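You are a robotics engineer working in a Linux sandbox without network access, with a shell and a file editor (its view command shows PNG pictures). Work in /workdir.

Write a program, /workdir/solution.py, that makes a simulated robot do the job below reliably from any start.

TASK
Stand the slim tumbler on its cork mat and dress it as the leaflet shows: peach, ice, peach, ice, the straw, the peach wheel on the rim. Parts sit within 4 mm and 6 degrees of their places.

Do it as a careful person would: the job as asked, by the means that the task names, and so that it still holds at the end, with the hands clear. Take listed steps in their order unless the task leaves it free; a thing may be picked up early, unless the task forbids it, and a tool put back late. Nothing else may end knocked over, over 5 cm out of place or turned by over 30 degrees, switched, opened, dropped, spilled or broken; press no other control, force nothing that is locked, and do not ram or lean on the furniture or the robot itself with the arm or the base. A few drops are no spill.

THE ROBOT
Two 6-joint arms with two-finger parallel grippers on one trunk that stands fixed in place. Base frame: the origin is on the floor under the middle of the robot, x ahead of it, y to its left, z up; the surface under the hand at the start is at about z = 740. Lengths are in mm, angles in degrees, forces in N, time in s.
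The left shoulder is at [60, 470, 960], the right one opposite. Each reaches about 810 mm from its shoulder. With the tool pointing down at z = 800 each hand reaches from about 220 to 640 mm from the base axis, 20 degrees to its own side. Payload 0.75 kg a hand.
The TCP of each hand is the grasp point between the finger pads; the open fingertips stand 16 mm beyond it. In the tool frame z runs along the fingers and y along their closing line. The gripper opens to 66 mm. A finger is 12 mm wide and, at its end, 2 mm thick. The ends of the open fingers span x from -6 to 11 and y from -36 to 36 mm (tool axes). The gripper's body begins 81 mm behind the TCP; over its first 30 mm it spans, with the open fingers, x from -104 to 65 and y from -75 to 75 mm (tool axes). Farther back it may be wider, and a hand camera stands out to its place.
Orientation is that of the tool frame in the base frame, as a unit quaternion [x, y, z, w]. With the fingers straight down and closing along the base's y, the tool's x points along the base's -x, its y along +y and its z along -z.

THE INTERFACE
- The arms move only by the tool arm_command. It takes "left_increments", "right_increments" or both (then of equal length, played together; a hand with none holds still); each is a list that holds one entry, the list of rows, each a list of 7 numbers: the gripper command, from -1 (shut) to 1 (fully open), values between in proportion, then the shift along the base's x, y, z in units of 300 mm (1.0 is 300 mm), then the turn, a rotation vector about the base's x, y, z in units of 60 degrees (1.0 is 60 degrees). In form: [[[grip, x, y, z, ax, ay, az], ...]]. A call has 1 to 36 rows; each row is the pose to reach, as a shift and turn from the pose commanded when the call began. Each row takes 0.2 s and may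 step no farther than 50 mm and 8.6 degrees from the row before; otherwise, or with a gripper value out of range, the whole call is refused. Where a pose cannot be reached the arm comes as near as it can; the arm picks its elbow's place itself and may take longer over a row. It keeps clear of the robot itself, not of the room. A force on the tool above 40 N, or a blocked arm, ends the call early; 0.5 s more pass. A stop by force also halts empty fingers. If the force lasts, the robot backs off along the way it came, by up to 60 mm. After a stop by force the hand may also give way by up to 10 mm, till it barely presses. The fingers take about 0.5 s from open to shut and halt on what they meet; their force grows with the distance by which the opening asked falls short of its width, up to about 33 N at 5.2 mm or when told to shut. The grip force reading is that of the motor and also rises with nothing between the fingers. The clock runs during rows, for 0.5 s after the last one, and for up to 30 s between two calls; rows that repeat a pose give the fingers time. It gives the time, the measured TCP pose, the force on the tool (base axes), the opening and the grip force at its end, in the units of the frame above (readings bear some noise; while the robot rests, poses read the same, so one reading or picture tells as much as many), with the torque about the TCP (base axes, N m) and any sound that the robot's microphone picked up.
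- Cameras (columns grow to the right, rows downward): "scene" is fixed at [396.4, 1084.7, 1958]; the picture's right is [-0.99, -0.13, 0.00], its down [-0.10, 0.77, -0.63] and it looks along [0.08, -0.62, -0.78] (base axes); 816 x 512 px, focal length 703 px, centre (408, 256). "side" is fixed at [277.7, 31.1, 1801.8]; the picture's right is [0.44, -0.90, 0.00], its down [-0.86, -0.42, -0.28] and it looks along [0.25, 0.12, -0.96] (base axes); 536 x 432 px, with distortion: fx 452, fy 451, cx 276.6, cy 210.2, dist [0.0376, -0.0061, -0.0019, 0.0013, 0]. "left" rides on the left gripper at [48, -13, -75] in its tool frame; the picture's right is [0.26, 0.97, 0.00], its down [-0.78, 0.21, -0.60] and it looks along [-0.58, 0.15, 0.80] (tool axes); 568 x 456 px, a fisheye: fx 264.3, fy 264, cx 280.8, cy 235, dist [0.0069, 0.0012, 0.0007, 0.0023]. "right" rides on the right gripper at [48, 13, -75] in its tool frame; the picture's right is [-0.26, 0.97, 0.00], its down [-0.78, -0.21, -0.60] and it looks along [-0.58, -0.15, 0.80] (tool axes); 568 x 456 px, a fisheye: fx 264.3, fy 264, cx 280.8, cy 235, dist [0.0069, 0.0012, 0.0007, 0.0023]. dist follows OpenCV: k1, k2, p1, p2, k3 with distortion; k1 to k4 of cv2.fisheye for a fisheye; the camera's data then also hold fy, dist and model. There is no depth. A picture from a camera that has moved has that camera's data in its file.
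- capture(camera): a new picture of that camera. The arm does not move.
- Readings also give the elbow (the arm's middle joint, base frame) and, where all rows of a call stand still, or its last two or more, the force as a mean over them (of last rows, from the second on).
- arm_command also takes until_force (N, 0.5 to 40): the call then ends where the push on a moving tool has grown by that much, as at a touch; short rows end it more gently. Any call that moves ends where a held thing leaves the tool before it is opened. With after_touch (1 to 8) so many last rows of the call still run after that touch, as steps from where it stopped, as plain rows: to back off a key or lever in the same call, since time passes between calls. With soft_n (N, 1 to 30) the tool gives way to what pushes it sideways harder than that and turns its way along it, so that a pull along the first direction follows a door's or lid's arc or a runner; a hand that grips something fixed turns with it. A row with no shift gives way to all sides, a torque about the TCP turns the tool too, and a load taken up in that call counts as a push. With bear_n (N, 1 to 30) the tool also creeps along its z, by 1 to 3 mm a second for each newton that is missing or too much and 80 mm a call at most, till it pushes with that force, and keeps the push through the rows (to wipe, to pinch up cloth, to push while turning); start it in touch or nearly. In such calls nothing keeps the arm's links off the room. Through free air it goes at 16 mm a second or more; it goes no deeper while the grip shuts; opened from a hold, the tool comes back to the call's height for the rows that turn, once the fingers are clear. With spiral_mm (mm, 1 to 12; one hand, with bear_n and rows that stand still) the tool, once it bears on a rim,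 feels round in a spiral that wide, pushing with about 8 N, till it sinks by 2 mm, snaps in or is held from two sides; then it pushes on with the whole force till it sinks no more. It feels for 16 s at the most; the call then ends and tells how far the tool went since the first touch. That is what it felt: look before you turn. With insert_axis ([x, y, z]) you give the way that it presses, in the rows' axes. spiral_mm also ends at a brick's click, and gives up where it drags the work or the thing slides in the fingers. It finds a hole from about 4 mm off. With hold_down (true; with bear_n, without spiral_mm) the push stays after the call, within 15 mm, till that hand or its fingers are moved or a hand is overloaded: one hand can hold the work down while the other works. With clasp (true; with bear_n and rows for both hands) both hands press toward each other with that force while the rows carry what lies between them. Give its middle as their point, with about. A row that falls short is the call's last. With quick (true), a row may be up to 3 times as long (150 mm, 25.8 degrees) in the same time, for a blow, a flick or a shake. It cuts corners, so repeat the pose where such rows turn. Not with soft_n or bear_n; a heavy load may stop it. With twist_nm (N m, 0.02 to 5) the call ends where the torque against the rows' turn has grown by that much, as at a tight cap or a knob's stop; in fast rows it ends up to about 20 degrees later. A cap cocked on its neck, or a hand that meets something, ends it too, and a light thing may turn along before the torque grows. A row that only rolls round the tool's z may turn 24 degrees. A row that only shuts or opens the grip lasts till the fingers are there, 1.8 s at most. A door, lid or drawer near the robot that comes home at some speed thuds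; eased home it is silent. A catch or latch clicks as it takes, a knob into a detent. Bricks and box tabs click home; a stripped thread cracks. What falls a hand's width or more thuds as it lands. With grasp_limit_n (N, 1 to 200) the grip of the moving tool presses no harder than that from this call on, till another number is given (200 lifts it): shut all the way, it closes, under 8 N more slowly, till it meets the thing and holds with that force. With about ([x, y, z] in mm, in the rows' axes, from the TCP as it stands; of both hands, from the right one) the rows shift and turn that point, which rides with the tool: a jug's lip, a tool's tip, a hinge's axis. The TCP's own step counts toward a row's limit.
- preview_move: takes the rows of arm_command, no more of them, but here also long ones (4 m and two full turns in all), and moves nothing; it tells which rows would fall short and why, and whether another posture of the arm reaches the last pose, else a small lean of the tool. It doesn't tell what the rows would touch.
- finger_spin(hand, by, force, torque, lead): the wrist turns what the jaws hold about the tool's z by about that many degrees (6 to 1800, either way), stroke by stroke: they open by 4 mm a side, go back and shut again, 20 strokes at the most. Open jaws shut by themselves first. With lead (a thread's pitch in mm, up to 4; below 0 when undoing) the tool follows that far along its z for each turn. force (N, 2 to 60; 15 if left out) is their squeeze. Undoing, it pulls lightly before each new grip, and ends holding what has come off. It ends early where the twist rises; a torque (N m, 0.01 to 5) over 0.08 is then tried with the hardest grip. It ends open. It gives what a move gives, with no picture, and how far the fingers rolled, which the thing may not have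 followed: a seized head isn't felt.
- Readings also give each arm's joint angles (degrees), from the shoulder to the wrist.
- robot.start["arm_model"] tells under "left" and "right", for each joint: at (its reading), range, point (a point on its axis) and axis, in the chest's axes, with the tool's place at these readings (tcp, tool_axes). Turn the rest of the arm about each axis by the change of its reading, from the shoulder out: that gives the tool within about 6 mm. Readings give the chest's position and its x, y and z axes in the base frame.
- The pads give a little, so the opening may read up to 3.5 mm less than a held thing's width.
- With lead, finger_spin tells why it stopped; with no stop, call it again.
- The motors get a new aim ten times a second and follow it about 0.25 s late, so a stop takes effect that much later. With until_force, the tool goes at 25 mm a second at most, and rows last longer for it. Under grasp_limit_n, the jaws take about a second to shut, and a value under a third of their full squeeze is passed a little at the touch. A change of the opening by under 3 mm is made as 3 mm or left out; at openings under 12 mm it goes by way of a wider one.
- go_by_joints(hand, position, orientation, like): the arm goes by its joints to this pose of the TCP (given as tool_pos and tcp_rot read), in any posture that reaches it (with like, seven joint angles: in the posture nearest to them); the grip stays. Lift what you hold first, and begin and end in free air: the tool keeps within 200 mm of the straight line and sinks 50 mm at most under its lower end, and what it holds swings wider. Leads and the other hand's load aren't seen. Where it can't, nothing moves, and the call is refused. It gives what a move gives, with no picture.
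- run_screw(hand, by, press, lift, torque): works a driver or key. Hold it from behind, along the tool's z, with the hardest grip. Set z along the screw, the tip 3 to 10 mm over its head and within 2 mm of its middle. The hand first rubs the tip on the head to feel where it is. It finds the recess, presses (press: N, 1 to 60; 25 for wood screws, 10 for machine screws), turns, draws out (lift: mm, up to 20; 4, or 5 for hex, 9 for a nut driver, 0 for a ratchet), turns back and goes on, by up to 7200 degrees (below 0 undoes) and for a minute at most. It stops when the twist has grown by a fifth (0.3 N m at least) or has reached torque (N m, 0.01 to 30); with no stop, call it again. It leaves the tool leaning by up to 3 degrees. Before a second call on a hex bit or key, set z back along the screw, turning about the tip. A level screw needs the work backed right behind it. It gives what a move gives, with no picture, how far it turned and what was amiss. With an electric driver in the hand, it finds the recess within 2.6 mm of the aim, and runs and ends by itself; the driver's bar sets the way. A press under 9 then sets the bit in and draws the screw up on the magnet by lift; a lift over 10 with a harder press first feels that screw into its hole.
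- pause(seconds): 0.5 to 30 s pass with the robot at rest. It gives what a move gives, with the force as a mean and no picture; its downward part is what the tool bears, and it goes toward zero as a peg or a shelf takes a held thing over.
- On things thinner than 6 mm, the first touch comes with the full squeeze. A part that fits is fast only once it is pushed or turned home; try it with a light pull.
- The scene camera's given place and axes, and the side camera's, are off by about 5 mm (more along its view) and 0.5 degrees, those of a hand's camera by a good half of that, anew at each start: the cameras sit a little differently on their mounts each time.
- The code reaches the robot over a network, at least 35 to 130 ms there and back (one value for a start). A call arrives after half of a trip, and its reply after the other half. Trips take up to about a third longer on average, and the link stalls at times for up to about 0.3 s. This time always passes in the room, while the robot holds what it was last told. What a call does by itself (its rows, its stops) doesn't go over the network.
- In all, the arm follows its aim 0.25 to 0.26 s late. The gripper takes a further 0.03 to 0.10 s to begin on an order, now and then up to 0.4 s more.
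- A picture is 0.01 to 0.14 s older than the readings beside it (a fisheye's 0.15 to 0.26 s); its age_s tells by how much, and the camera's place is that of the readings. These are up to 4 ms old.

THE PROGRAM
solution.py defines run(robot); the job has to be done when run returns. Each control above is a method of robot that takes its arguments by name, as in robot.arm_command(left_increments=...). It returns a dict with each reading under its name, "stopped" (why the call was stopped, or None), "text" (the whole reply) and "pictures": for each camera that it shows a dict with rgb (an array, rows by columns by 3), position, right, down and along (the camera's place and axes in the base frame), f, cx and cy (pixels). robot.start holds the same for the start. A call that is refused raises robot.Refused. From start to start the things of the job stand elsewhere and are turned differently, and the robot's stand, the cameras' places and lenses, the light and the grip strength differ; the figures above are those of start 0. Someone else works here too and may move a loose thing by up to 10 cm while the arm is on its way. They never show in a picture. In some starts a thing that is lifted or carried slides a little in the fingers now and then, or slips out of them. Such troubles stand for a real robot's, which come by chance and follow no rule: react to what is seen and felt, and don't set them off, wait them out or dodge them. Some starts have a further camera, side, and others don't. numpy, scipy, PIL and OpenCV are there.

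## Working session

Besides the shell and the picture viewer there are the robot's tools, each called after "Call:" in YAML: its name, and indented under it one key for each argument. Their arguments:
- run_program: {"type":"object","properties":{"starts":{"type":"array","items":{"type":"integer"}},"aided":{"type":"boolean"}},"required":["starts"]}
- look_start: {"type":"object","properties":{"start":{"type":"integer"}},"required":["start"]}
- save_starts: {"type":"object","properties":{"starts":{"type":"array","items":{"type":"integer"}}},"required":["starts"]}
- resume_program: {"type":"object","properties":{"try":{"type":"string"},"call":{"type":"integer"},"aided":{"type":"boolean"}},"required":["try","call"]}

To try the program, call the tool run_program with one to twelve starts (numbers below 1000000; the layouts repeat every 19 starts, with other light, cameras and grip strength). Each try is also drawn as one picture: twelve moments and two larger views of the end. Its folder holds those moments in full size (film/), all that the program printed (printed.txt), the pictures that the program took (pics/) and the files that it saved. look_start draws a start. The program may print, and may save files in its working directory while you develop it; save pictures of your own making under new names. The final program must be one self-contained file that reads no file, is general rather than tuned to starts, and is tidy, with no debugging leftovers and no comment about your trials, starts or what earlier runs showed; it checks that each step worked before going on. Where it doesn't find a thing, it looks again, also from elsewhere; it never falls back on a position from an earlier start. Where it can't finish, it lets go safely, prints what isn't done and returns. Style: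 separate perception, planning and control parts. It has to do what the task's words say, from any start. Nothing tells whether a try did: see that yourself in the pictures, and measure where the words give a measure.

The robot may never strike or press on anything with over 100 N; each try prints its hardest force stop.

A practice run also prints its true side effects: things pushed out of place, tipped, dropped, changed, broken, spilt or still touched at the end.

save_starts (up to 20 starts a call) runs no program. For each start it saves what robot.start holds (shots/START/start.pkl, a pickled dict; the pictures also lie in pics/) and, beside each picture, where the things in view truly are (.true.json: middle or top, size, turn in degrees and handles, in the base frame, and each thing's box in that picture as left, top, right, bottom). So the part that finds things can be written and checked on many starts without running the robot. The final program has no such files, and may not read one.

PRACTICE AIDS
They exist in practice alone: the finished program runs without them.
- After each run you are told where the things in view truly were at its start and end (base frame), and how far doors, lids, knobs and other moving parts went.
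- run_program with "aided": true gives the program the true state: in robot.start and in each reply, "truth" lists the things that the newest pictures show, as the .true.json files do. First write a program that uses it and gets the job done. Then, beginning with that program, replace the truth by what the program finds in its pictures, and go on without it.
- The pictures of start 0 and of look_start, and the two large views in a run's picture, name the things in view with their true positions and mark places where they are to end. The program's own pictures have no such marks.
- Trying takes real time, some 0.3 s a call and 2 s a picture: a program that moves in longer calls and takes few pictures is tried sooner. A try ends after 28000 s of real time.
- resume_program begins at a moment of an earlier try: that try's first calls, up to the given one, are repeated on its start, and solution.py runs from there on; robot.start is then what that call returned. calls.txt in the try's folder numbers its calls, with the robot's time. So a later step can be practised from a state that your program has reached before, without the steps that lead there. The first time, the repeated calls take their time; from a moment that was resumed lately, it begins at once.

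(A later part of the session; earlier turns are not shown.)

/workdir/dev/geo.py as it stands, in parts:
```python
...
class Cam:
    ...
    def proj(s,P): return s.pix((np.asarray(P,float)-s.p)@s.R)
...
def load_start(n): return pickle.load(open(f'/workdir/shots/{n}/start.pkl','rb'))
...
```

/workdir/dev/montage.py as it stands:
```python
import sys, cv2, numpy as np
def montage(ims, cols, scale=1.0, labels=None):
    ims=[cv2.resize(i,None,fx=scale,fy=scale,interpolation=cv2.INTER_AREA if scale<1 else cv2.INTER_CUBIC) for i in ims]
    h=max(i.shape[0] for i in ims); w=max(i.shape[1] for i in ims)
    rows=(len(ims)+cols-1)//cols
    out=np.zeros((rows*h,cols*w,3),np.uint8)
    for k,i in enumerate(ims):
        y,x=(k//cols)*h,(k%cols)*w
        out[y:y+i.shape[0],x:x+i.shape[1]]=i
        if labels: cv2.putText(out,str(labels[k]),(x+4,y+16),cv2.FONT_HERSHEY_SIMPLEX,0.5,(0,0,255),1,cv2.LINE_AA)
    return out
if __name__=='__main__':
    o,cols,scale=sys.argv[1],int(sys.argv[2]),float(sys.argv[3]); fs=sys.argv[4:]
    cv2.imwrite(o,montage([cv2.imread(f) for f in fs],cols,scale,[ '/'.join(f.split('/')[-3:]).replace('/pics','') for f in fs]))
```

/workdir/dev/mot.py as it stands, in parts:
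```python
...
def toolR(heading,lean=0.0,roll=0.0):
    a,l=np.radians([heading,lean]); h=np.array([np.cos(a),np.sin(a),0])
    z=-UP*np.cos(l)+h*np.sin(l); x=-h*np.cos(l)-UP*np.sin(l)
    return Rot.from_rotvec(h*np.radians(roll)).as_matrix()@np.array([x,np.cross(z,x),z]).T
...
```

View /workdir/tmp/m1.png

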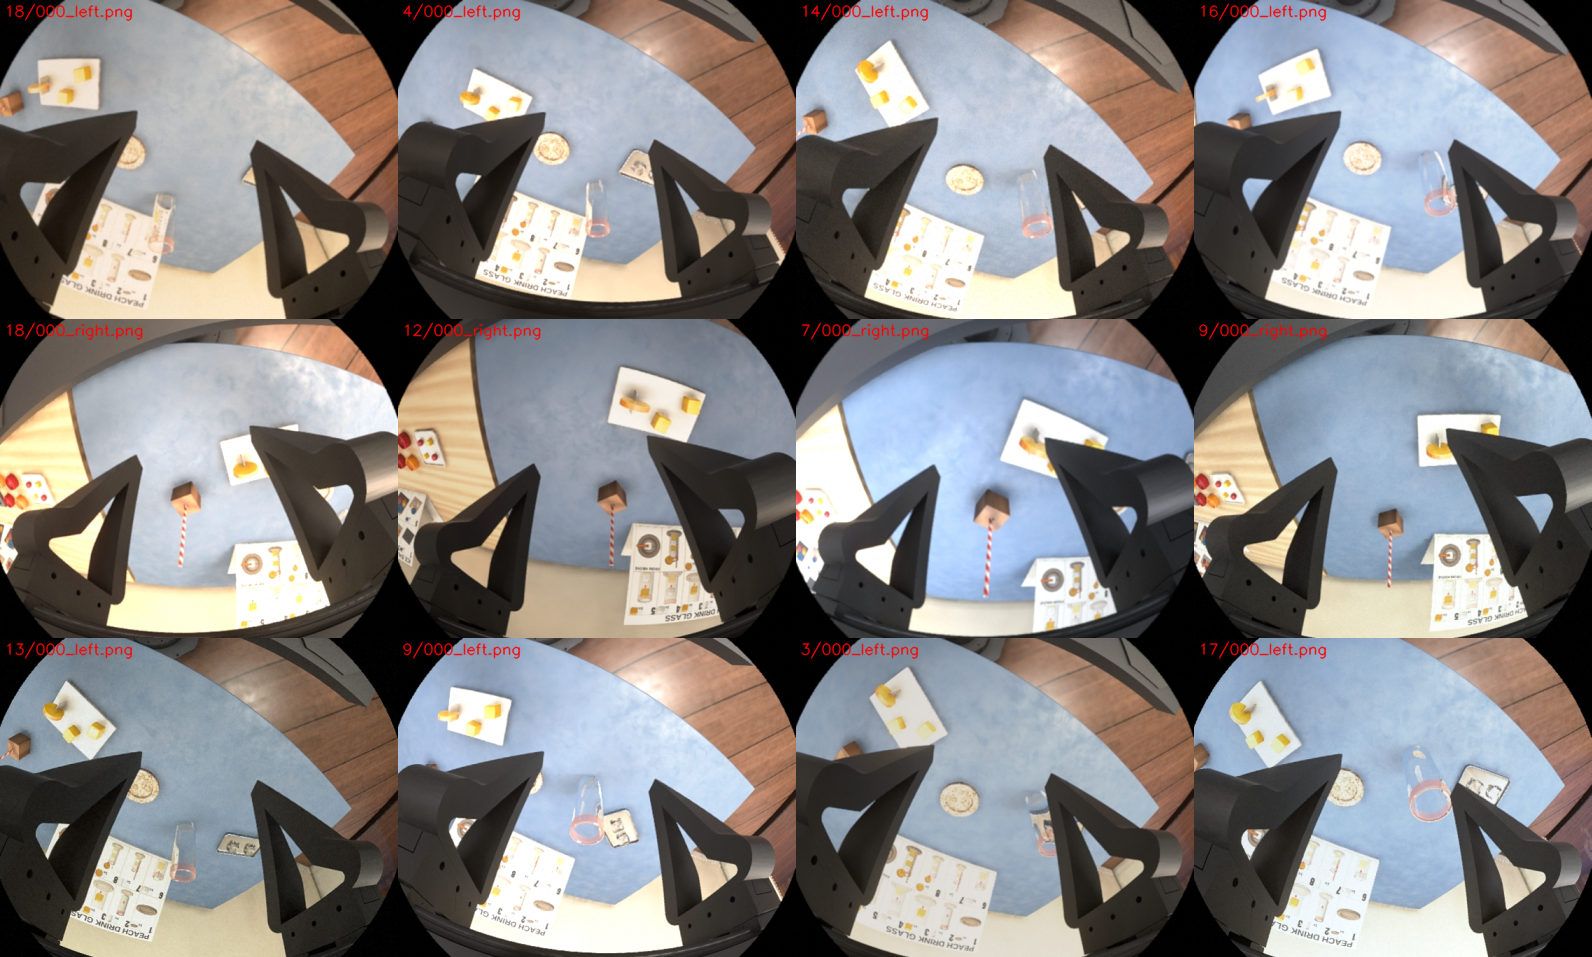

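```bash
cd /workdir; cat > dev/an7.py <<'E'
from edge import *
from montage import montage
def feats(pic):
    cam=Cam(pic); rgb=cv2.GaussianBlur(pic['rgb'].astype(np.float32),(0,0),0.7)
    g=np.stack(np.meshgrid(np.arange(330,760,12.),np.arange(-200,650,12.),[740.]),-1).reshape(-1,3); uv=cam.proj(g).round().astype(int); h,w=rgb.shape[:2]
    ok=(uv[:,0]>=0)&(uv[:,0]<w)&(uv[:,1]>=0)&(uv[:,1]<h); s=rgb[uv[ok,1],uv[ok,0]]; s=s[s.sum(1)>0.6*np.percentile(s.sum(1),75)]
    k=s[:,0]/s[:,2]; t=np.median(s[k<np.percentile(k,70)],0); print(t)
    f=rgb*(np.array([125,143,163.])/t).astype(np.float32); R,G,B=f.transpose(2,0,1)
    warm=R-B*125/163; pink=R-2*G+B-2; yel=(R+G)/2-B
    return [pic['rgb'][...,::-1]]+[cv2.cvtColor(np.clip(a,0,255).astype(np.uint8),cv2.COLOR_GRAY2BGR) for a in (60+warm*2.5,100+pink*3,60+yel*1.5)]
D=[]
for n,c in [(18,'left'),(3,'left'),(14,'left'),(18,'right'),(18,'scene')]: D+=[a[:340,:560] if c!='scene' else a[120:460,60:620] for a in feats(load_start(n)['pictures'][c])]
cv2.imwrite('tmp/a.png',montage(D,4,0.75))
E
python3 dev/an7.py
```

```text
[177.88147 181.33646 184.89717]
[160.66641 177.6685  193.16049]
[190.96057 203.84811 221.59839]
[214.813   222.21724 233.49716]
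[ 97.87773  110.23606  120.647194]
```

View /workdir/tmp/a.png

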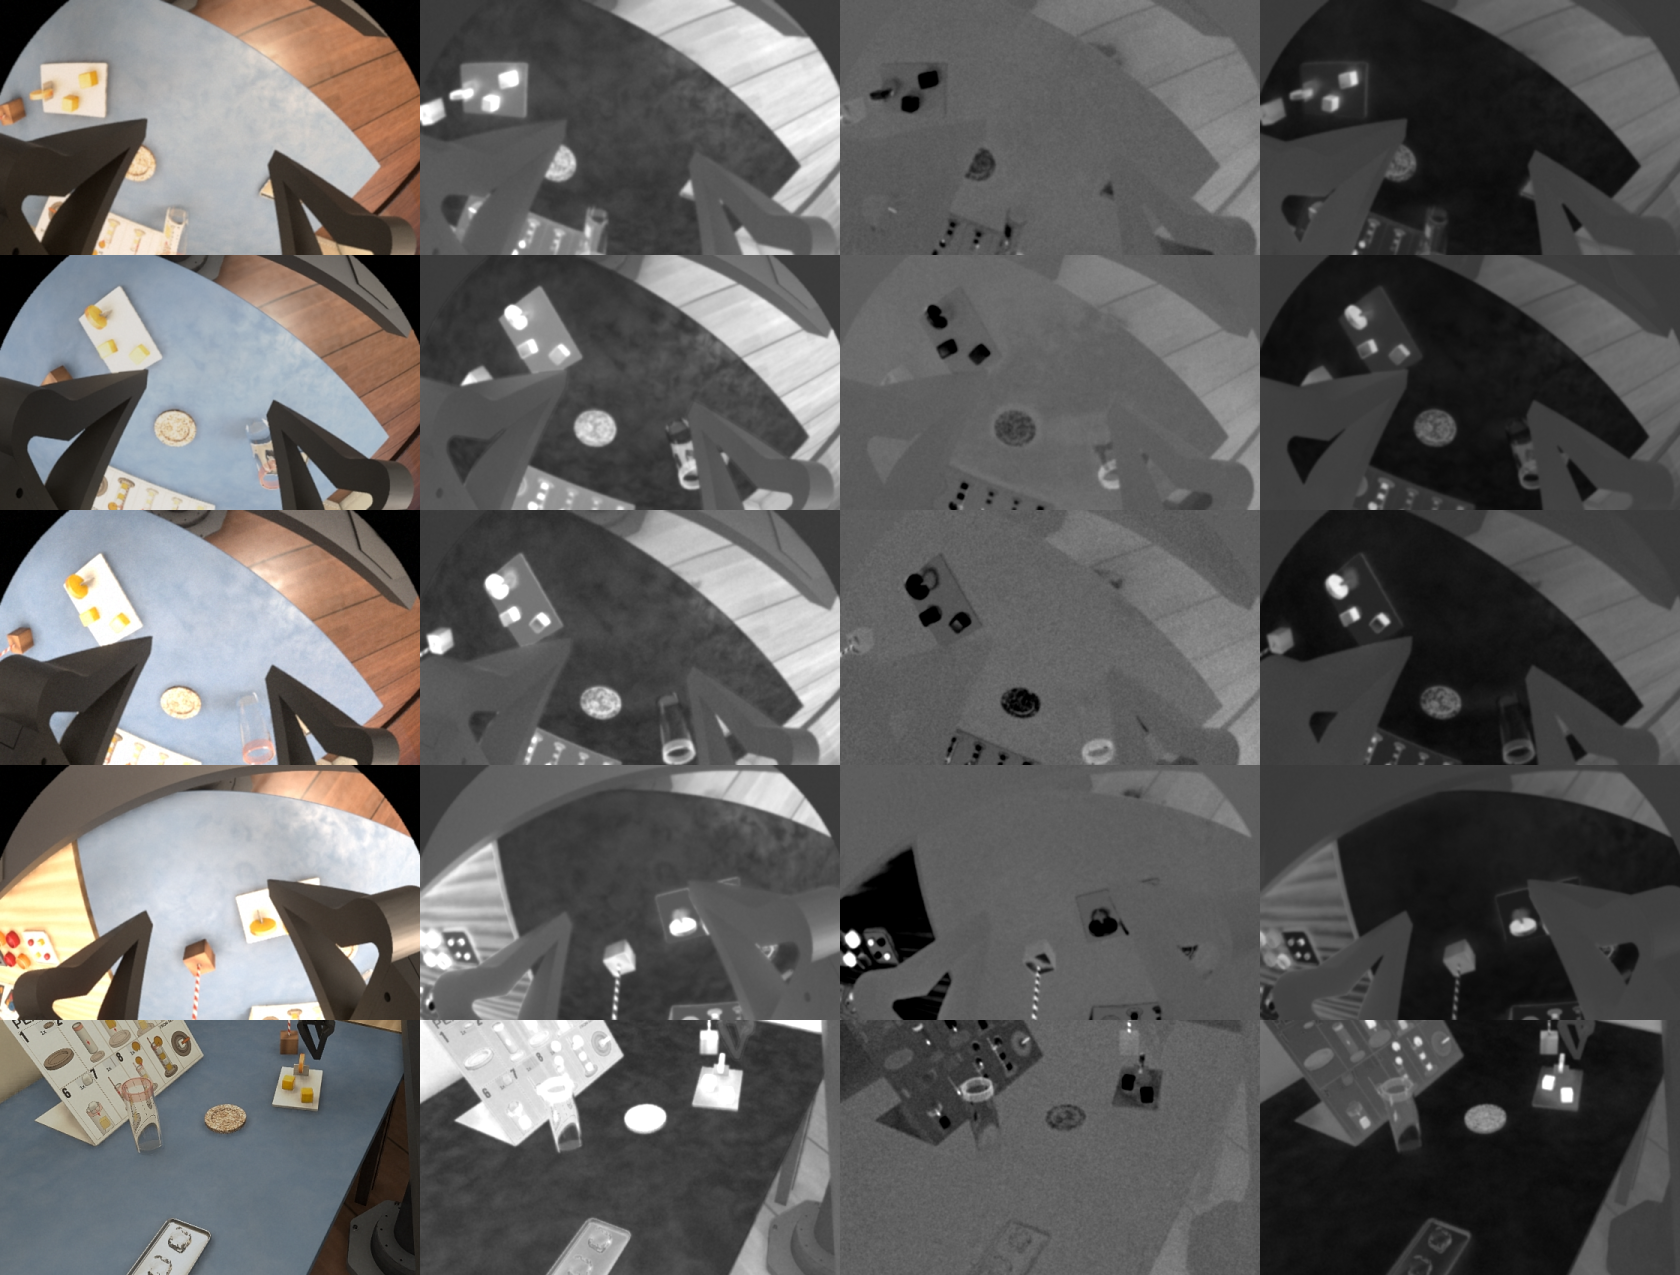

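```bash
cd /workdir; cat > dev/an8.py <<'E'
from mot import *
import itertools
def boxes(w):
    B=[((-108,-25,-150),(-30,25,-80)),((-42,-75,-140),(42,75,-80)),((35,-28,-110),(66,28,-62)),((-35,-35,-230),(35,35,-140))]
    for s in(-1,1):
        for z0,z1,x0,x1,t in [(0,16,-8,11,9),(-15,0,-13,14,15),(-35,-15,-20,20,24),(-80,-35,-30,36,38)]:
            y=sorted([s*w/2,s*(w/2+t)]); B.append(((x0,y[0],z0),(x1,y[1],z1)))
    return np.array(B,float)
def pts(B): return np.vstack([np.stack(np.meshgrid(*[np.linspace(a,b,max(2,int((b-a)/14)+1)) for a,b in zip(lo,hi)]),-1).reshape(-1,3) for lo,hi in B])
def dist(P,B): return np.linalg.norm(np.maximum(np.maximum(B[:,0]-P[:,None],P[:,None]-B[:,1]),0),axis=2).min()
BR,BL=boxes(6),boxes(24); PR=pts(BR); g=np.array([3,0,10.]); out=[]
for sR,sL,fR,gam in itertools.product([10,70,90,110],[12,50,65],[-60,-45,-30,0,30,45,60,70,80,90],[60,90,120,150,180]):
    if (sR==10)==(sL==12): continue
    RL=toolR(0,33); pL=np.array([0,0,-sL])-RL@g; RR=toolR(gam if fR>=0 else gam+180,fR); pR=np.array([0,0,-sR])-RR@g
    d=dist((PR@RR.T+pR-pL)@RL,BL); S=np.c_[np.zeros((40,2)),np.linspace(0,-190,40)]
    ds=dist((S-pR)@RR,BR[:4]); out.append((round(min(d,ds)),round(d),sR,sL,fR,gam))
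for fR in [-60,-45,-30,0,30,45,60,70,80,90]: print(fR,sorted([o for o in out if o[4]==fR])[::-1][:4])
E
python3 dev/an8.py; python3 - <<'E'
import pickle
st,log=pickle.load(open('/workdir/runs/004_start1/log.pkl','rb'))
print([t for t in log[15]['truth'] if t['name']=='leaflet'])
E
```

```text
-60 [(22, 22, 90, 12, -60, 180), (20, 20, 110, 12, -60, 180), (13, 13, 110, 12, -60, 150), (13, 13, 90, 12, -60, 150)]
-45 [(1, 1, 110, 12, -45, 120), (1, 1, 70, 12, -45, 180), (0, 0, 110, 12, -45, 180), (0, 0, 110, 12, -45, 150)]
-30 [(0, 0, 110, 12, -30, 180), (0, 0, 110, 12, -30, 150), (0, 0, 110, 12, -30, 120), (0, 0, 110, 12, -30, 90)]
0 [(0, 0, 110, 12, 0, 180), (0, 0, 110, 12, 0, 150), (0, 0, 110, 12, 0, 120), (0, 0, 110, 12, 0, 90)]
30 [(0, 0, 110, 12, 30, 180), (0, 0, 110, 12, 30, 150), (0, 0, 110, 12, 30, 120), (0, 0, 110, 12, 30, 90)]
45 [(0, 0, 110, 12, 45, 180), (0, 0, 110, 12, 45, 150), (0, 0, 110, 12, 45, 120), (0, 0, 110, 12, 45, 90)]
60 [(21, 21, 90, 12, 60, 180), (19, 19, 110, 12, 60, 180), (13, 13, 70, 12, 60, 180), (10, 10, 70, 12, 60, 150)]
70 [(41, 41, 110, 12, 70, 180), (37, 37, 90, 12, 70, 180), (25, 25, 90, 12, 70, 150), (24, 24, 110, 12, 70, 150)]
80 [(61, 61, 110, 12, 80, 180), (47, 47, 110, 12, 80, 150), (47, 47, 90, 12, 80, 180), (42, 42, 90, 12, 80, 150)]
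90 [(72, 72, 110, 12, 90, 180), (67, 67, 110, 12, 90, 150), (60, 60, 110, 12, 90, 120), (54, 54, 90, 12, 90, 180)]
[{'name': 'leaflet', 'centre': [865.0, 167.0, 873.0], 'size': [420.0, 193.0, 265.0], 'yaw': -109.0, 'tilt': 0, 'foot_top_z': [740.0, 1005.0]}]
```

```bash
cd /workdir; ls; ls dev; ls runs; wc -l dev/*.py; cat dev/geo.py dev/kin.py dev/mot.py
```

```text
dev
pics
runs
shots
solution.py
start0
tmp
__pycache__
an1.py
an2.py
an3.py
an4.py
an5.py
an6.py
an7.py
an8.py
edge.py
geo.py
kin.py
montage.py
mot.py
showlog.py
002_start11
003_start1
004_start1
005_start7
   21 dev/an1.py
   21 dev/an2.py
   54 dev/an3.py
   17 dev/an4.py
    8 dev/an5.py
   14 dev/an6.py
   13 dev/an7.py
   17 dev/an8.py
   72 dev/edge.py
   40 dev/geo.py
   19 dev/kin.py
   14 dev/montage.py
   27 dev/mot.py
    4 dev/showlog.py
  341 total
import numpy as np, cv2, json, pickle, glob
from scipy.spatial.transform import Rotation as Rot
def unit(v): v=np.asarray(v,float); return v/np.linalg.norm(v,axis=-1,keepdims=True)
def ortho(R):
    u,_,vt=np.linalg.svd(R); return u@vt
class Cam:
    def __init__(s,d):
        s.p=np.array(d['position'],float); s.R=ortho(np.array([d['right'],d['down'],d['along']],float).T)
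        s.fx=d['f']; s.fy=d.get('fy',d['f']); s.cx=d['cx']; s.cy=d['cy']; s.model=d.get('model'); s.dist=np.array(d.get('dist',[0]*5),float)
    def pix(s,q):
        q=np.asarray(q,float); x,y,z=q[...,0],q[...,1],q[...,2]
        if s.model=='fisheye':
            r=np.hypot(x,y)+1e-12; t=np.arctan2(r,z); k=s.dist; t2=t*t
            d=t*(1+t2*(k[0]+t2*(k[1]+t2*(k[2]+t2*k[3]))))/r; a,b=x*d,y*d
        else:
            a,b=x/z,y/z; k1,k2,p1,p2,k3=s.dist; r2=a*a+b*b; g=1+r2*(k1+r2*(k2+r2*k3))
            a,b=a*g+2*p1*a*b+p2*(r2+2*a*a), b*g+p1*(r2+2*b*b)+2*p2*a*b
        return np.stack([s.fx*a+s.cx,s.fy*b+s.cy],-1)
    def proj(s,P): return s.pix((np.asarray(P,float)-s.p)@s.R)
    def cray(s,uv):
        uv=np.asarray(uv,float); a=(uv[...,0]-s.cx)/s.fx; b=(uv[...,1]-s.cy)/s.fy
        if s.model=='fisheye':
            d=np.hypot(a,b)+1e-12; t=d.copy(); k=s.dist
            for _ in range(8):
                t2=t*t; t=d/(1+t2*(k[0]+t2*(k[1]+t2*(k[2]+t2*k[3]))))
            return np.stack([a/d*np.sin(t),b/d*np.sin(t),np.cos(t)],-1)
        k1,k2,p1,p2,k3=s.dist; x,y=a.copy(),b.copy()
        for _ in range(8):
            r2=x*x+y*y; g=1+r2*(k1+r2*(k2+r2*k3))
            x,y=(a-2*p1*x*y-p2*(r2+2*x*x))/g,(b-p1*(r2+2*y*y)-2*p2*x*y)/g
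        return unit(np.stack([x,y,np.ones_like(x)],-1))
    def ray(s,uv): return s.cray(uv)@s.R.T
    def plane(s,uv,z):
        d=s.ray(uv); return s.p+d*((z-s.p[2])/d[...,2])[...,None]
def load_start(n): return pickle.load(open(f'/workdir/shots/{n}/start.pkl','rb'))
def truth(n):
    T={}
    for f in sorted(glob.glob(f'/workdir/shots/{n}/pics/*.true.json')):
        for t in json.load(open(f))['things']: T[(t['name'],tuple(t['centre']))]=t
    return list(T.values())
from geo import *
class Kin:
    def __init__(s,st,side):
        m=st['arm_model'][side]; s.k=[0,1,3,4,5,6]; c=np.array([0,0,960.])
        s.q0=np.array(m['at'])[s.k]; s.pt=np.array(m['point'])[s.k]+c; s.ax=unit(np.array(m['axis'])[s.k]); s.p0=np.array(m['tcp'])+c; s.R0=ortho(np.array(m['tool_axes']).T)
    def fk(s,q,jac=False):
        R=np.eye(3); t=np.zeros(3); A=[];P=[]
        for a,p,d in zip(s.ax,s.pt,np.radians(q-s.q0)):
            A.append(R@a); P.append(R@p+t); E=cv2.Rodrigues(a*d)[0]; t=t+R@(p-E@p); R=R@E
        p=R@s.p0+t
        if jac: A=np.array(A); return p,R@s.R0,np.vstack([np.cross(A,p-np.array(P)).T*np.pi/180,A.T]),np.array(P)
        return p,R@s.R0
    def ik(s,p,R,q):
        q=np.array(q,float)
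        for _ in range(30):
            a,B,J,_=s.fk(q,True); e=np.r_[p-a,np.degrees(cv2.Rodrigues(R@B.T)[0].ravel())]
            d=np.linalg.solve(J.T@J+1e-4*np.eye(6),J.T@e); q+=d*min(1,15/abs(d).max())
            if abs(d).max()<1e-4: break
        return q
import numpy as np, pickle
from scipy.spatial.transform import Rotation as Rot
UP=np.array([0,0,1.])
def toolR(heading,lean=0.0,roll=0.0):
    a,l=np.radians([heading,lean]); h=np.array([np.cos(a),np.sin(a),0])
    z=-UP*np.cos(l)+h*np.sin(l); x=-h*np.cos(l)-UP*np.sin(l)
    return Rot.from_rotvec(h*np.radians(roll)).as_matrix()@np.array([x,np.cross(z,x),z]).T
class Arm:
    def __init__(s,robot,side,log):
        s.robot,s.side,s.log=robot,side,log; s.r=robot.start; s.p,s.R=s.read(); s.g=s.r[side+'_grip_width']/33-1
    def read(s): return np.array(s.r[s.side+'_tool_pos']),Rot.from_quat(s.r[s.side+'_tcp_rot']).as_matrix()
    def go(s,p=None,R=None,width=None,step=35,hold=1,**kw):
        p=s.p if p is None else np.array(p,float); R=s.R if R is None else R
        if width is not None: s.g=width/33-1
        d=p-s.p; rv=Rot.from_matrix(R@s.R.T).as_rotvec(degrees=True)
        n=int(max(1,np.ceil(np.linalg.norm(d)/step),np.ceil(np.linalg.norm(rv)/7)))
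        rows=[[s.g,*(d*f/300),*(rv*f/60)] for f in list(np.arange(1,n+1)/n)+[1]*hold]
        s.r=s.robot.arm_command(**{s.side+'_increments':[[[float(x) for x in r] for r in rows]]},**kw)
        s.p,s.R=p,R
        if s.r['stopped']: print('STOPPED',s.r['stopped']); s.p,s.R=s.read()
        return s.r
    def snap(s,tag,cams=None):
        for c in cams or [s.side]:
            r=s.robot.capture(camera=c)
            s.log.append(dict(tag=tag,side=s.side,cam=c,pic=r['pictures'][c],truth=r.get('truth'),read={k:v for k,v in s.r.items() if k not in('pictures','truth','text')},cmd=(s.p,s.R)))
def radial(p,side='left'): return np.degrees(np.arctan2(p[1]-(470 if side=='left' else -470),p[0]-60))
def things(r,name): return [t for t in r['truth'] if name in t['name']]
```

```bash
cd /workdir; cat dev/edge.py dev/montage.py dev/an8.py; cat solution.py
```

```text
from geo import *
import copy
from scipy.optimize import least_squares
from scipy.ndimage import map_coordinates
def ring(r,z,n=72): a=np.arange(n)*2*np.pi/n; return np.stack([r*np.cos(a),r*np.sin(a),np.full(n,z)],1)
def rrect(w,h,r,z):
    o=[]
    for k,(sx,sy) in enumerate([(1,1),(-1,1),(-1,-1),(1,-1)]):
        a=np.radians(k*90+np.linspace(0,90,7)); o.append(np.stack([sx*(w/2-r)+r*np.cos(a),sy*(h/2-r)+r*np.sin(a),np.full(7,z)],1))
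    return np.vstack(o)
def rbox(w,h,d,r):
    o=[]
    for s in(-1,1):
        for e in np.radians([0,22,45,68,90]):
            k=r*(1-np.cos(e)); o.append(rrect(w-2*k,h-2*k,r-k+1e-3,s*(d/2-r+r*np.sin(e))))
    return np.vstack(o)
def Rz(a): return Rot.from_euler('z',a,degrees=True).as_matrix()
def silhouette(P,cam,spacing=3):
    v=P-cam.p; ax=unit(v.mean(0)); e1=unit(np.cross(ax,[0.3,0.5,0.8] if abs(ax@unit([0.3,0.5,0.8]))<.9 else [1,0,0])); e2=np.cross(ax,e1)
    g=np.stack([v@e1,v@e2],1)/(v@ax)[:,None]
    h=cv2.convexHull((g*1000).astype(np.float32),returnPoints=False)[:,0]
    a,b=h,np.roll(h,-1); L=np.linalg.norm(unit(v[a])-unit(v[b]),axis=1)*cam.fx; c=np.r_[0,np.cumsum(L)]
    s=np.arange(spacing/2,c[-1],spacing); k=np.searchsorted(c,s)-1; f=(s-c[k])/L[k]
    Q=P[a[k]]*(1-f[:,None])+P[b[k]]*f[:,None]
    n=unit(np.cross(v[a[k]],v[b[k]])); n*=-np.sign(n@ax)[:,None]
    uv=cam.proj(Q); t=unit(cam.proj(Q+0.05*unit(P[b[k]]-P[a[k]]))-uv); m=np.stack([t[:,1],-t[:,0]],1)
    m*=np.sign(((cam.proj(Q+0.05*n)-uv)*m).sum(1))[:,None]
    return Q,uv,m,(a[k],b[k],f)
def warmth(rgb):
    f=cv2.GaussianBlur(rgb.astype(np.float32),(0,0),0.6); return (f[...,0]-f[...,2])/(f[...,0]+f[...,2]+30)
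def search(F,V,uv,m,L):
    s=np.arange(-L-2,L+2.01,0.5); pts=uv[:,None]+s[None,:,None]*m[:,None]
    pr=map_coordinates(F,[pts[...,1],pts[...,0]],order=1,mode='nearest'); vv=map_coordinates(V,[pts[...,1],pts[...,0]],order=1,cval=0)
    g=pr[:,:-4]-pr[:,4:]; sc=s[2:-2]
    w=g*np.exp(-0.5*(sc/L)**2); k=np.clip(w.argmax(1),1,len(sc)-2); i=np.arange(len(k))
    a,b,c=g[i,k-1],g[i,k],g[i,k+1]; off=np.clip(0.5*(a-c)/np.minimum(a-2*b+c,-1e-6),-1,1)
    dark=np.minimum(vv[i,np.clip(k+2+6,0,len(s)-1)],vv[i,np.clip(k+2-4,0,len(s)-1)])
    return sc[k]+0.5*off,b,dark
def models(T):
    M=[]
    for t in T:
        c=np.array(t['centre']); R=Rz(t['yaw']); n=t['name']
        if 'mat' in n: P=np.vstack([ring(48,0),ring(48,10),ring(47,11)]); c[2]=740
        elif 'tumbler' in n: P=np.vstack([ring(29,160),ring(29,144)]); c[2]=740
        elif 'board' in n: P=np.vstack([rrect(170,110,4,0),rrect(170,110,4,10)]); c[2]=740
        elif 'pan' in n: P=np.vstack([rrect(140,90,12,12),rrect(134,84,10,0)]); c[2]=740
        elif 'stand' in n: P=rbox(50,50,50,1)
        elif 'piece' in n: P=rbox(29,29,29,3); c[2]=764.5
        else: continue
        M.append((n,P@R.T+c))
    return M
def moved(cam,x):
    c=copy.copy(cam); c.p=cam.p+x[:3]; c.R=Rot.from_rotvec(x[3:],degrees=True).as_matrix()@cam.R; return c
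def fitcam(pic,T,x0=None,draw=None):
    cam=Cam(pic); rgb=pic['rgb']; F=np.clip(warmth(rgb),-1,0.6); V=rgb.max(2).astype(np.float32); M=models(T)
    x=np.zeros(6) if x0 is None else x0.copy()
    for L in [20,14,10,6,4,3,3]:
        c=moved(cam,x); Qs,Us,Ns,I=[np.zeros((0,3))],[np.zeros((0,2))],[np.zeros((0,2))],[]
        for j,(n,P) in enumerate(M):
            if (unit(P.mean(0)-c.p)@c.R[:,2])<0.3: continue
            Q,uv,m,_=silhouette(P,c); d,g,dark=search(F,V,uv,m,L); ok=(g>0.05)&(dark>70)
            Qs.append(Q[ok]); Us.append((uv+d[:,None]*m)[ok]); Ns.append(m[ok]); I+= [j]*ok.sum()
        Q,U,N=map(np.vstack,(Qs,Us,Ns))
        res=lambda x: np.r_[((moved(cam,x).proj(Q)-U)*N).sum(1),x[:3]/30,x[3:]/10]
        s=least_squares(res,x,loss='cauchy',f_scale=max(0.5,L/5)); x=s.x
    r=res(x)[:-6]; cov=np.linalg.inv(s.jac.T@s.jac)
    if draw is not None:
        im=cv2.resize(rgb[...,::-1],None,fx=2,fy=2,interpolation=cv2.INTER_CUBIC)
        for u,e in zip(moved(cam,x).proj(Q),r): cv2.circle(im,tuple(((u+.25)*2).round().astype(int)),1,(0,255,0) if abs(e)<1 else (0,0,255),-1)
        draw.append(im)
    I=np.array(I,int)
    return x,np.sqrt(np.diag(cov)),np.sum(abs(r)<1)/max(len(r),1),len(r),{M[j][0][-5:]:round(float(np.median(r[I==j])),2) for j in set(I)}
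import sys, cv2, numpy as np
def montage(ims, cols, scale=1.0, labels=None):
    ims=[cv2.resize(i,None,fx=scale,fy=scale,interpolation=cv2.INTER_AREA if scale<1 else cv2.INTER_CUBIC) for i in ims]
    h=max(i.shape[0] for i in ims); w=max(i.shape[1] for i in ims)
    rows=(len(ims)+cols-1)//cols
    out=np.zeros((rows*h,cols*w,3),np.uint8)
    for k,i in enumerate(ims):
        y,x=(k//cols)*h,(k%cols)*w
        out[y:y+i.shape[0],x:x+i.shape[1]]=i
        if labels: cv2.putText(out,str(labels[k]),(x+4,y+16),cv2.FONT_HERSHEY_SIMPLEX,0.5,(0,0,255),1,cv2.LINE_AA)
    return out
if __name__=='__main__':
    o,cols,scale=sys.argv[1],int(sys.argv[2]),float(sys.argv[3]); fs=sys.argv[4:]
    cv2.imwrite(o,montage([cv2.imread(f) for f in fs],cols,scale,[ '/'.join(f.split('/')[-3:]).replace('/pics','') for f in fs]))
from mot import *
import itertools
def boxes(w):
    B=[((-108,-25,-150),(-30,25,-80)),((-42,-75,-140),(42,75,-80)),((35,-28,-110),(66,28,-62)),((-35,-35,-230),(35,35,-140))]
    for s in(-1,1):
        for z0,z1,x0,x1,t in [(0,16,-8,11,9),(-15,0,-13,14,15),(-35,-15,-20,20,24),(-80,-35,-30,36,38)]:
            y=sorted([s*w/2,s*(w/2+t)]); B.append(((x0,y[0],z0),(x1,y[1],z1)))
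    return np.array(B,float)
def pts(B): return np.vstack([np.stack(np.meshgrid(*[np.linspace(a,b,max(2,int((b-a)/14)+1)) for a,b in zip(lo,hi)]),-1).reshape(-1,3) for lo,hi in B])
def dist(P,B): return np.linalg.norm(np.maximum(np.maximum(B[:,0]-P[:,None],P[:,None]-B[:,1]),0),axis=2).min()
BR,BL=boxes(6),boxes(24); PR=pts(BR); g=np.array([3,0,10.]); out=[]
for sR,sL,fR,gam in itertools.product([10,70,90,110],[12,50,65],[-60,-45,-30,0,30,45,60,70,80,90],[60,90,120,150,180]):
    if (sR==10)==(sL==12): continue
    RL=toolR(0,33); pL=np.array([0,0,-sL])-RL@g; RR=toolR(gam if fR>=0 else gam+180,fR); pR=np.array([0,0,-sR])-RR@g
    d=dist((PR@RR.T+pR-pL)@RL,BL); S=np.c_[np.zeros((40,2)),np.linspace(0,-190,40)]
    ds=dist((S-pR)@RR,BR[:4]); out.append((round(min(d,ds)),round(d),sR,sL,fR,gam))
for fR in [-60,-45,-30,0,30,45,60,70,80,90]: print(fR,sorted([o for o in out if o[4]==fR])[::-1][:4])
import sys; sys.path.insert(0,'/workdir/dev')
from mot import *
from kin import Kin
def run(robot):
    log=[]; L=Arm(robot,'left',log); st=robot.start; K=Kin(st,'left')
    g=np.array(things(st,'tumbler')[0]['centre'])
    L.go(L.p+[0,0,10]); L.go([g[0],g[1],1010],toolR(radial(g)-15,20)); L.go([g[0],g[1],965],hold=3)
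    q0=K.ik(L.p,L.R,K.q0)
    for j in range(6):
        for d in [0,.5,1,1.5,2,1.6,1.2,.8,.4,0,-.4,-.8,-1.2,-1.6,-2,-1.6,-1.2,-.8,-.4,0,.4]:
            q=q0.copy(); q[j]+=d; L.go(*K.fk(q),hold=2); L.snap((j,d))
    pickle.dump((st,log),open('log.pkl','wb'))
```

View /workdir/start0/pics/000_scene.png

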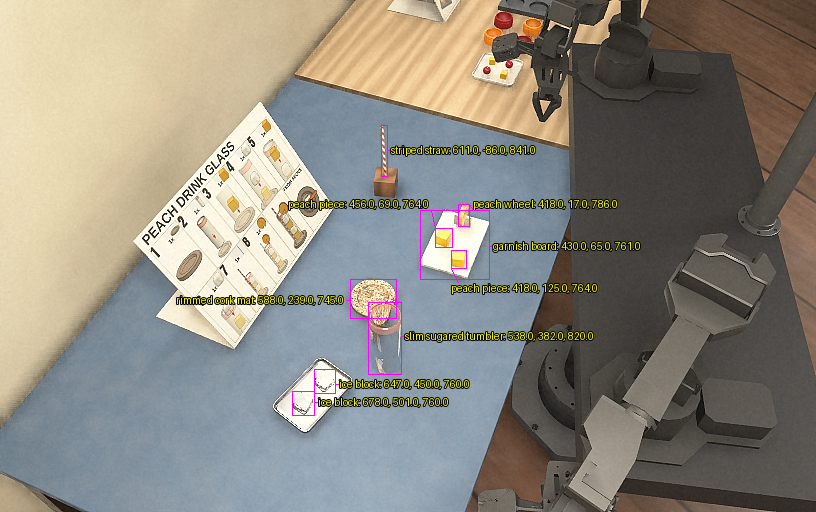

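```bash
cd /workdir; cat dev/showlog.py; python -c "
import pickle
log=pickle.load(open('runs/004_start1/log.pkl','rb'))
if isinstance(log,tuple): log=log[1]
print([(i,l['tag']) for i,l in enumerate(log)])
"; ls tmp | head -50; cat shots/0/pics/*scene.true.json | head -c 3000
```

```text
import sys,pickle,cv2; sys.path.insert(0,'/workdir/dev')
from montage import montage
st,log=pickle.load(open(sys.argv[1],'rb')); idx=eval(sys.argv[2]); 
cv2.imwrite(sys.argv[5] if len(sys.argv)>5 else 'tmp/m1.png',montage([log[i]['pic']['rgb'][...,::-1].copy() for i in idx],int(sys.argv[3]),float(sys.argv[4]),[f"{i} {log[i]['tag']}" for i in idx]))
[(0, 'glass'), (1, 'scene'), (2, 'scene'), (3, 'glass'), (4, 'glass'), (5, 'glass'), (6, 'glass'), (7, 'glass'), (8, 'glass'), (9, 'pan'), (10, 'pan'), (11, 'pan'), (12, 'pan'), (13, 'pan'), (14, 'pan'), (15, 'mat'), (16, 'mat'), (17, 'mat'), (18, 'mat'), (19, 'mat'), (20, 'mat'), (21, 'mat'), (22, 'mat'), (23, 'mat'), (24, 'board'), (25, 'board'), (26, 'board'), (27, 'board'), (28, 'board'), (29, 'wheel'), (30, 'wheel'), (31, 'wheel'), (32, 'board'), (33, 'straw'), (34, 'straw'), (35, 'straw'), (36, 'straw')]
a.png
b.png
m1.png
m2.png
{"time_s": 0.0, "things": [{"name": "rimmed cork mat", "centre": [588.0, 239.0, 745.0], "size": [96.0, 96.0, 11.0], "yaw": -75.0, "tilt": 0, "foot_top_z": [740.0, 751.0], "box": [350, 279, 396, 318]}, {"name": "slim sugared tumbler", "centre": [538.0, 382.0, 820.0], "size": [58.0, 58.0, 160.0], "yaw": -92.0, "tilt": 0, "foot_top_z": [740.0, 900.0], "box": [368, 302, 401, 374]}, {"name": "peach piece", "centre": [418.0, 125.0, 764.0], "size": [29.0, 29.0, 29.0], "yaw": -91.0, "tilt": 0, "foot_top_z": [750.0, 779.0], "box": [451, 250, 466, 268]}, {"name": "ice block", "centre": [678.0, 501.0, 760.0], "size": [34.0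, 33.0, 34.0], "yaw": -112.0, "tilt": 7, "foot_top_z": [740.0, 780.0], "box": [292, 391, 314, 415]}, {"name": "peach piece", "centre": [456.0, 69.0, 764.0], "size": [29.0, 29.0, 29.0], "yaw": -111.0, "tilt": 0, "foot_top_z": [750.0, 779.0], "box": [435, 228, 452, 247]}, {"name": "ice block", "centre": [647.0, 450.0, 760.0], "size": [34.0, 33.0, 34.0], "yaw": -126.0, "tilt": 7, "foot_top_z": [740.0, 780.0], "box": [314, 369, 335, 393]}, {"name": "peach wheel", "centre": [418.0, 17.0, 786.0], "size": [50.0, 10.0, 50.0], "yaw": -103.0, "tilt": 0, "foot_top_z": [761.0, 811.0], "box": [458, 204, 469, 226]}, {"name": "striped straw", "centre": [611.0, -86.0, 841.0], "size": [6.0, 6.0, 190.0], "yaw": -90.0, "tilt": 2, "foot_top_z": [746.0, 936.0], "box": [381, 125, 387, 176]}, {"name": "garnish board", "centre": [430.0, 65.0, 761.0], "size": [170.0, 110.0, 42.0], "yaw": -103.0, "tilt": 0, "foot_top_z": [740.0, 782.0], "box": [420, 210, 489, 279]}]}
```

```bash
cd /workdir; python dev/showlog.py runs/004_start1/log.pkl "[0,5,7,10,12,14,17,25,27,29,30,31]" 3 0.95; python dev/showlog.py runs/004_start1/log.pkl "[19,20,21,22,23,34]" 3 0.95 tmp/m2.png
```

```text
(no output)
```

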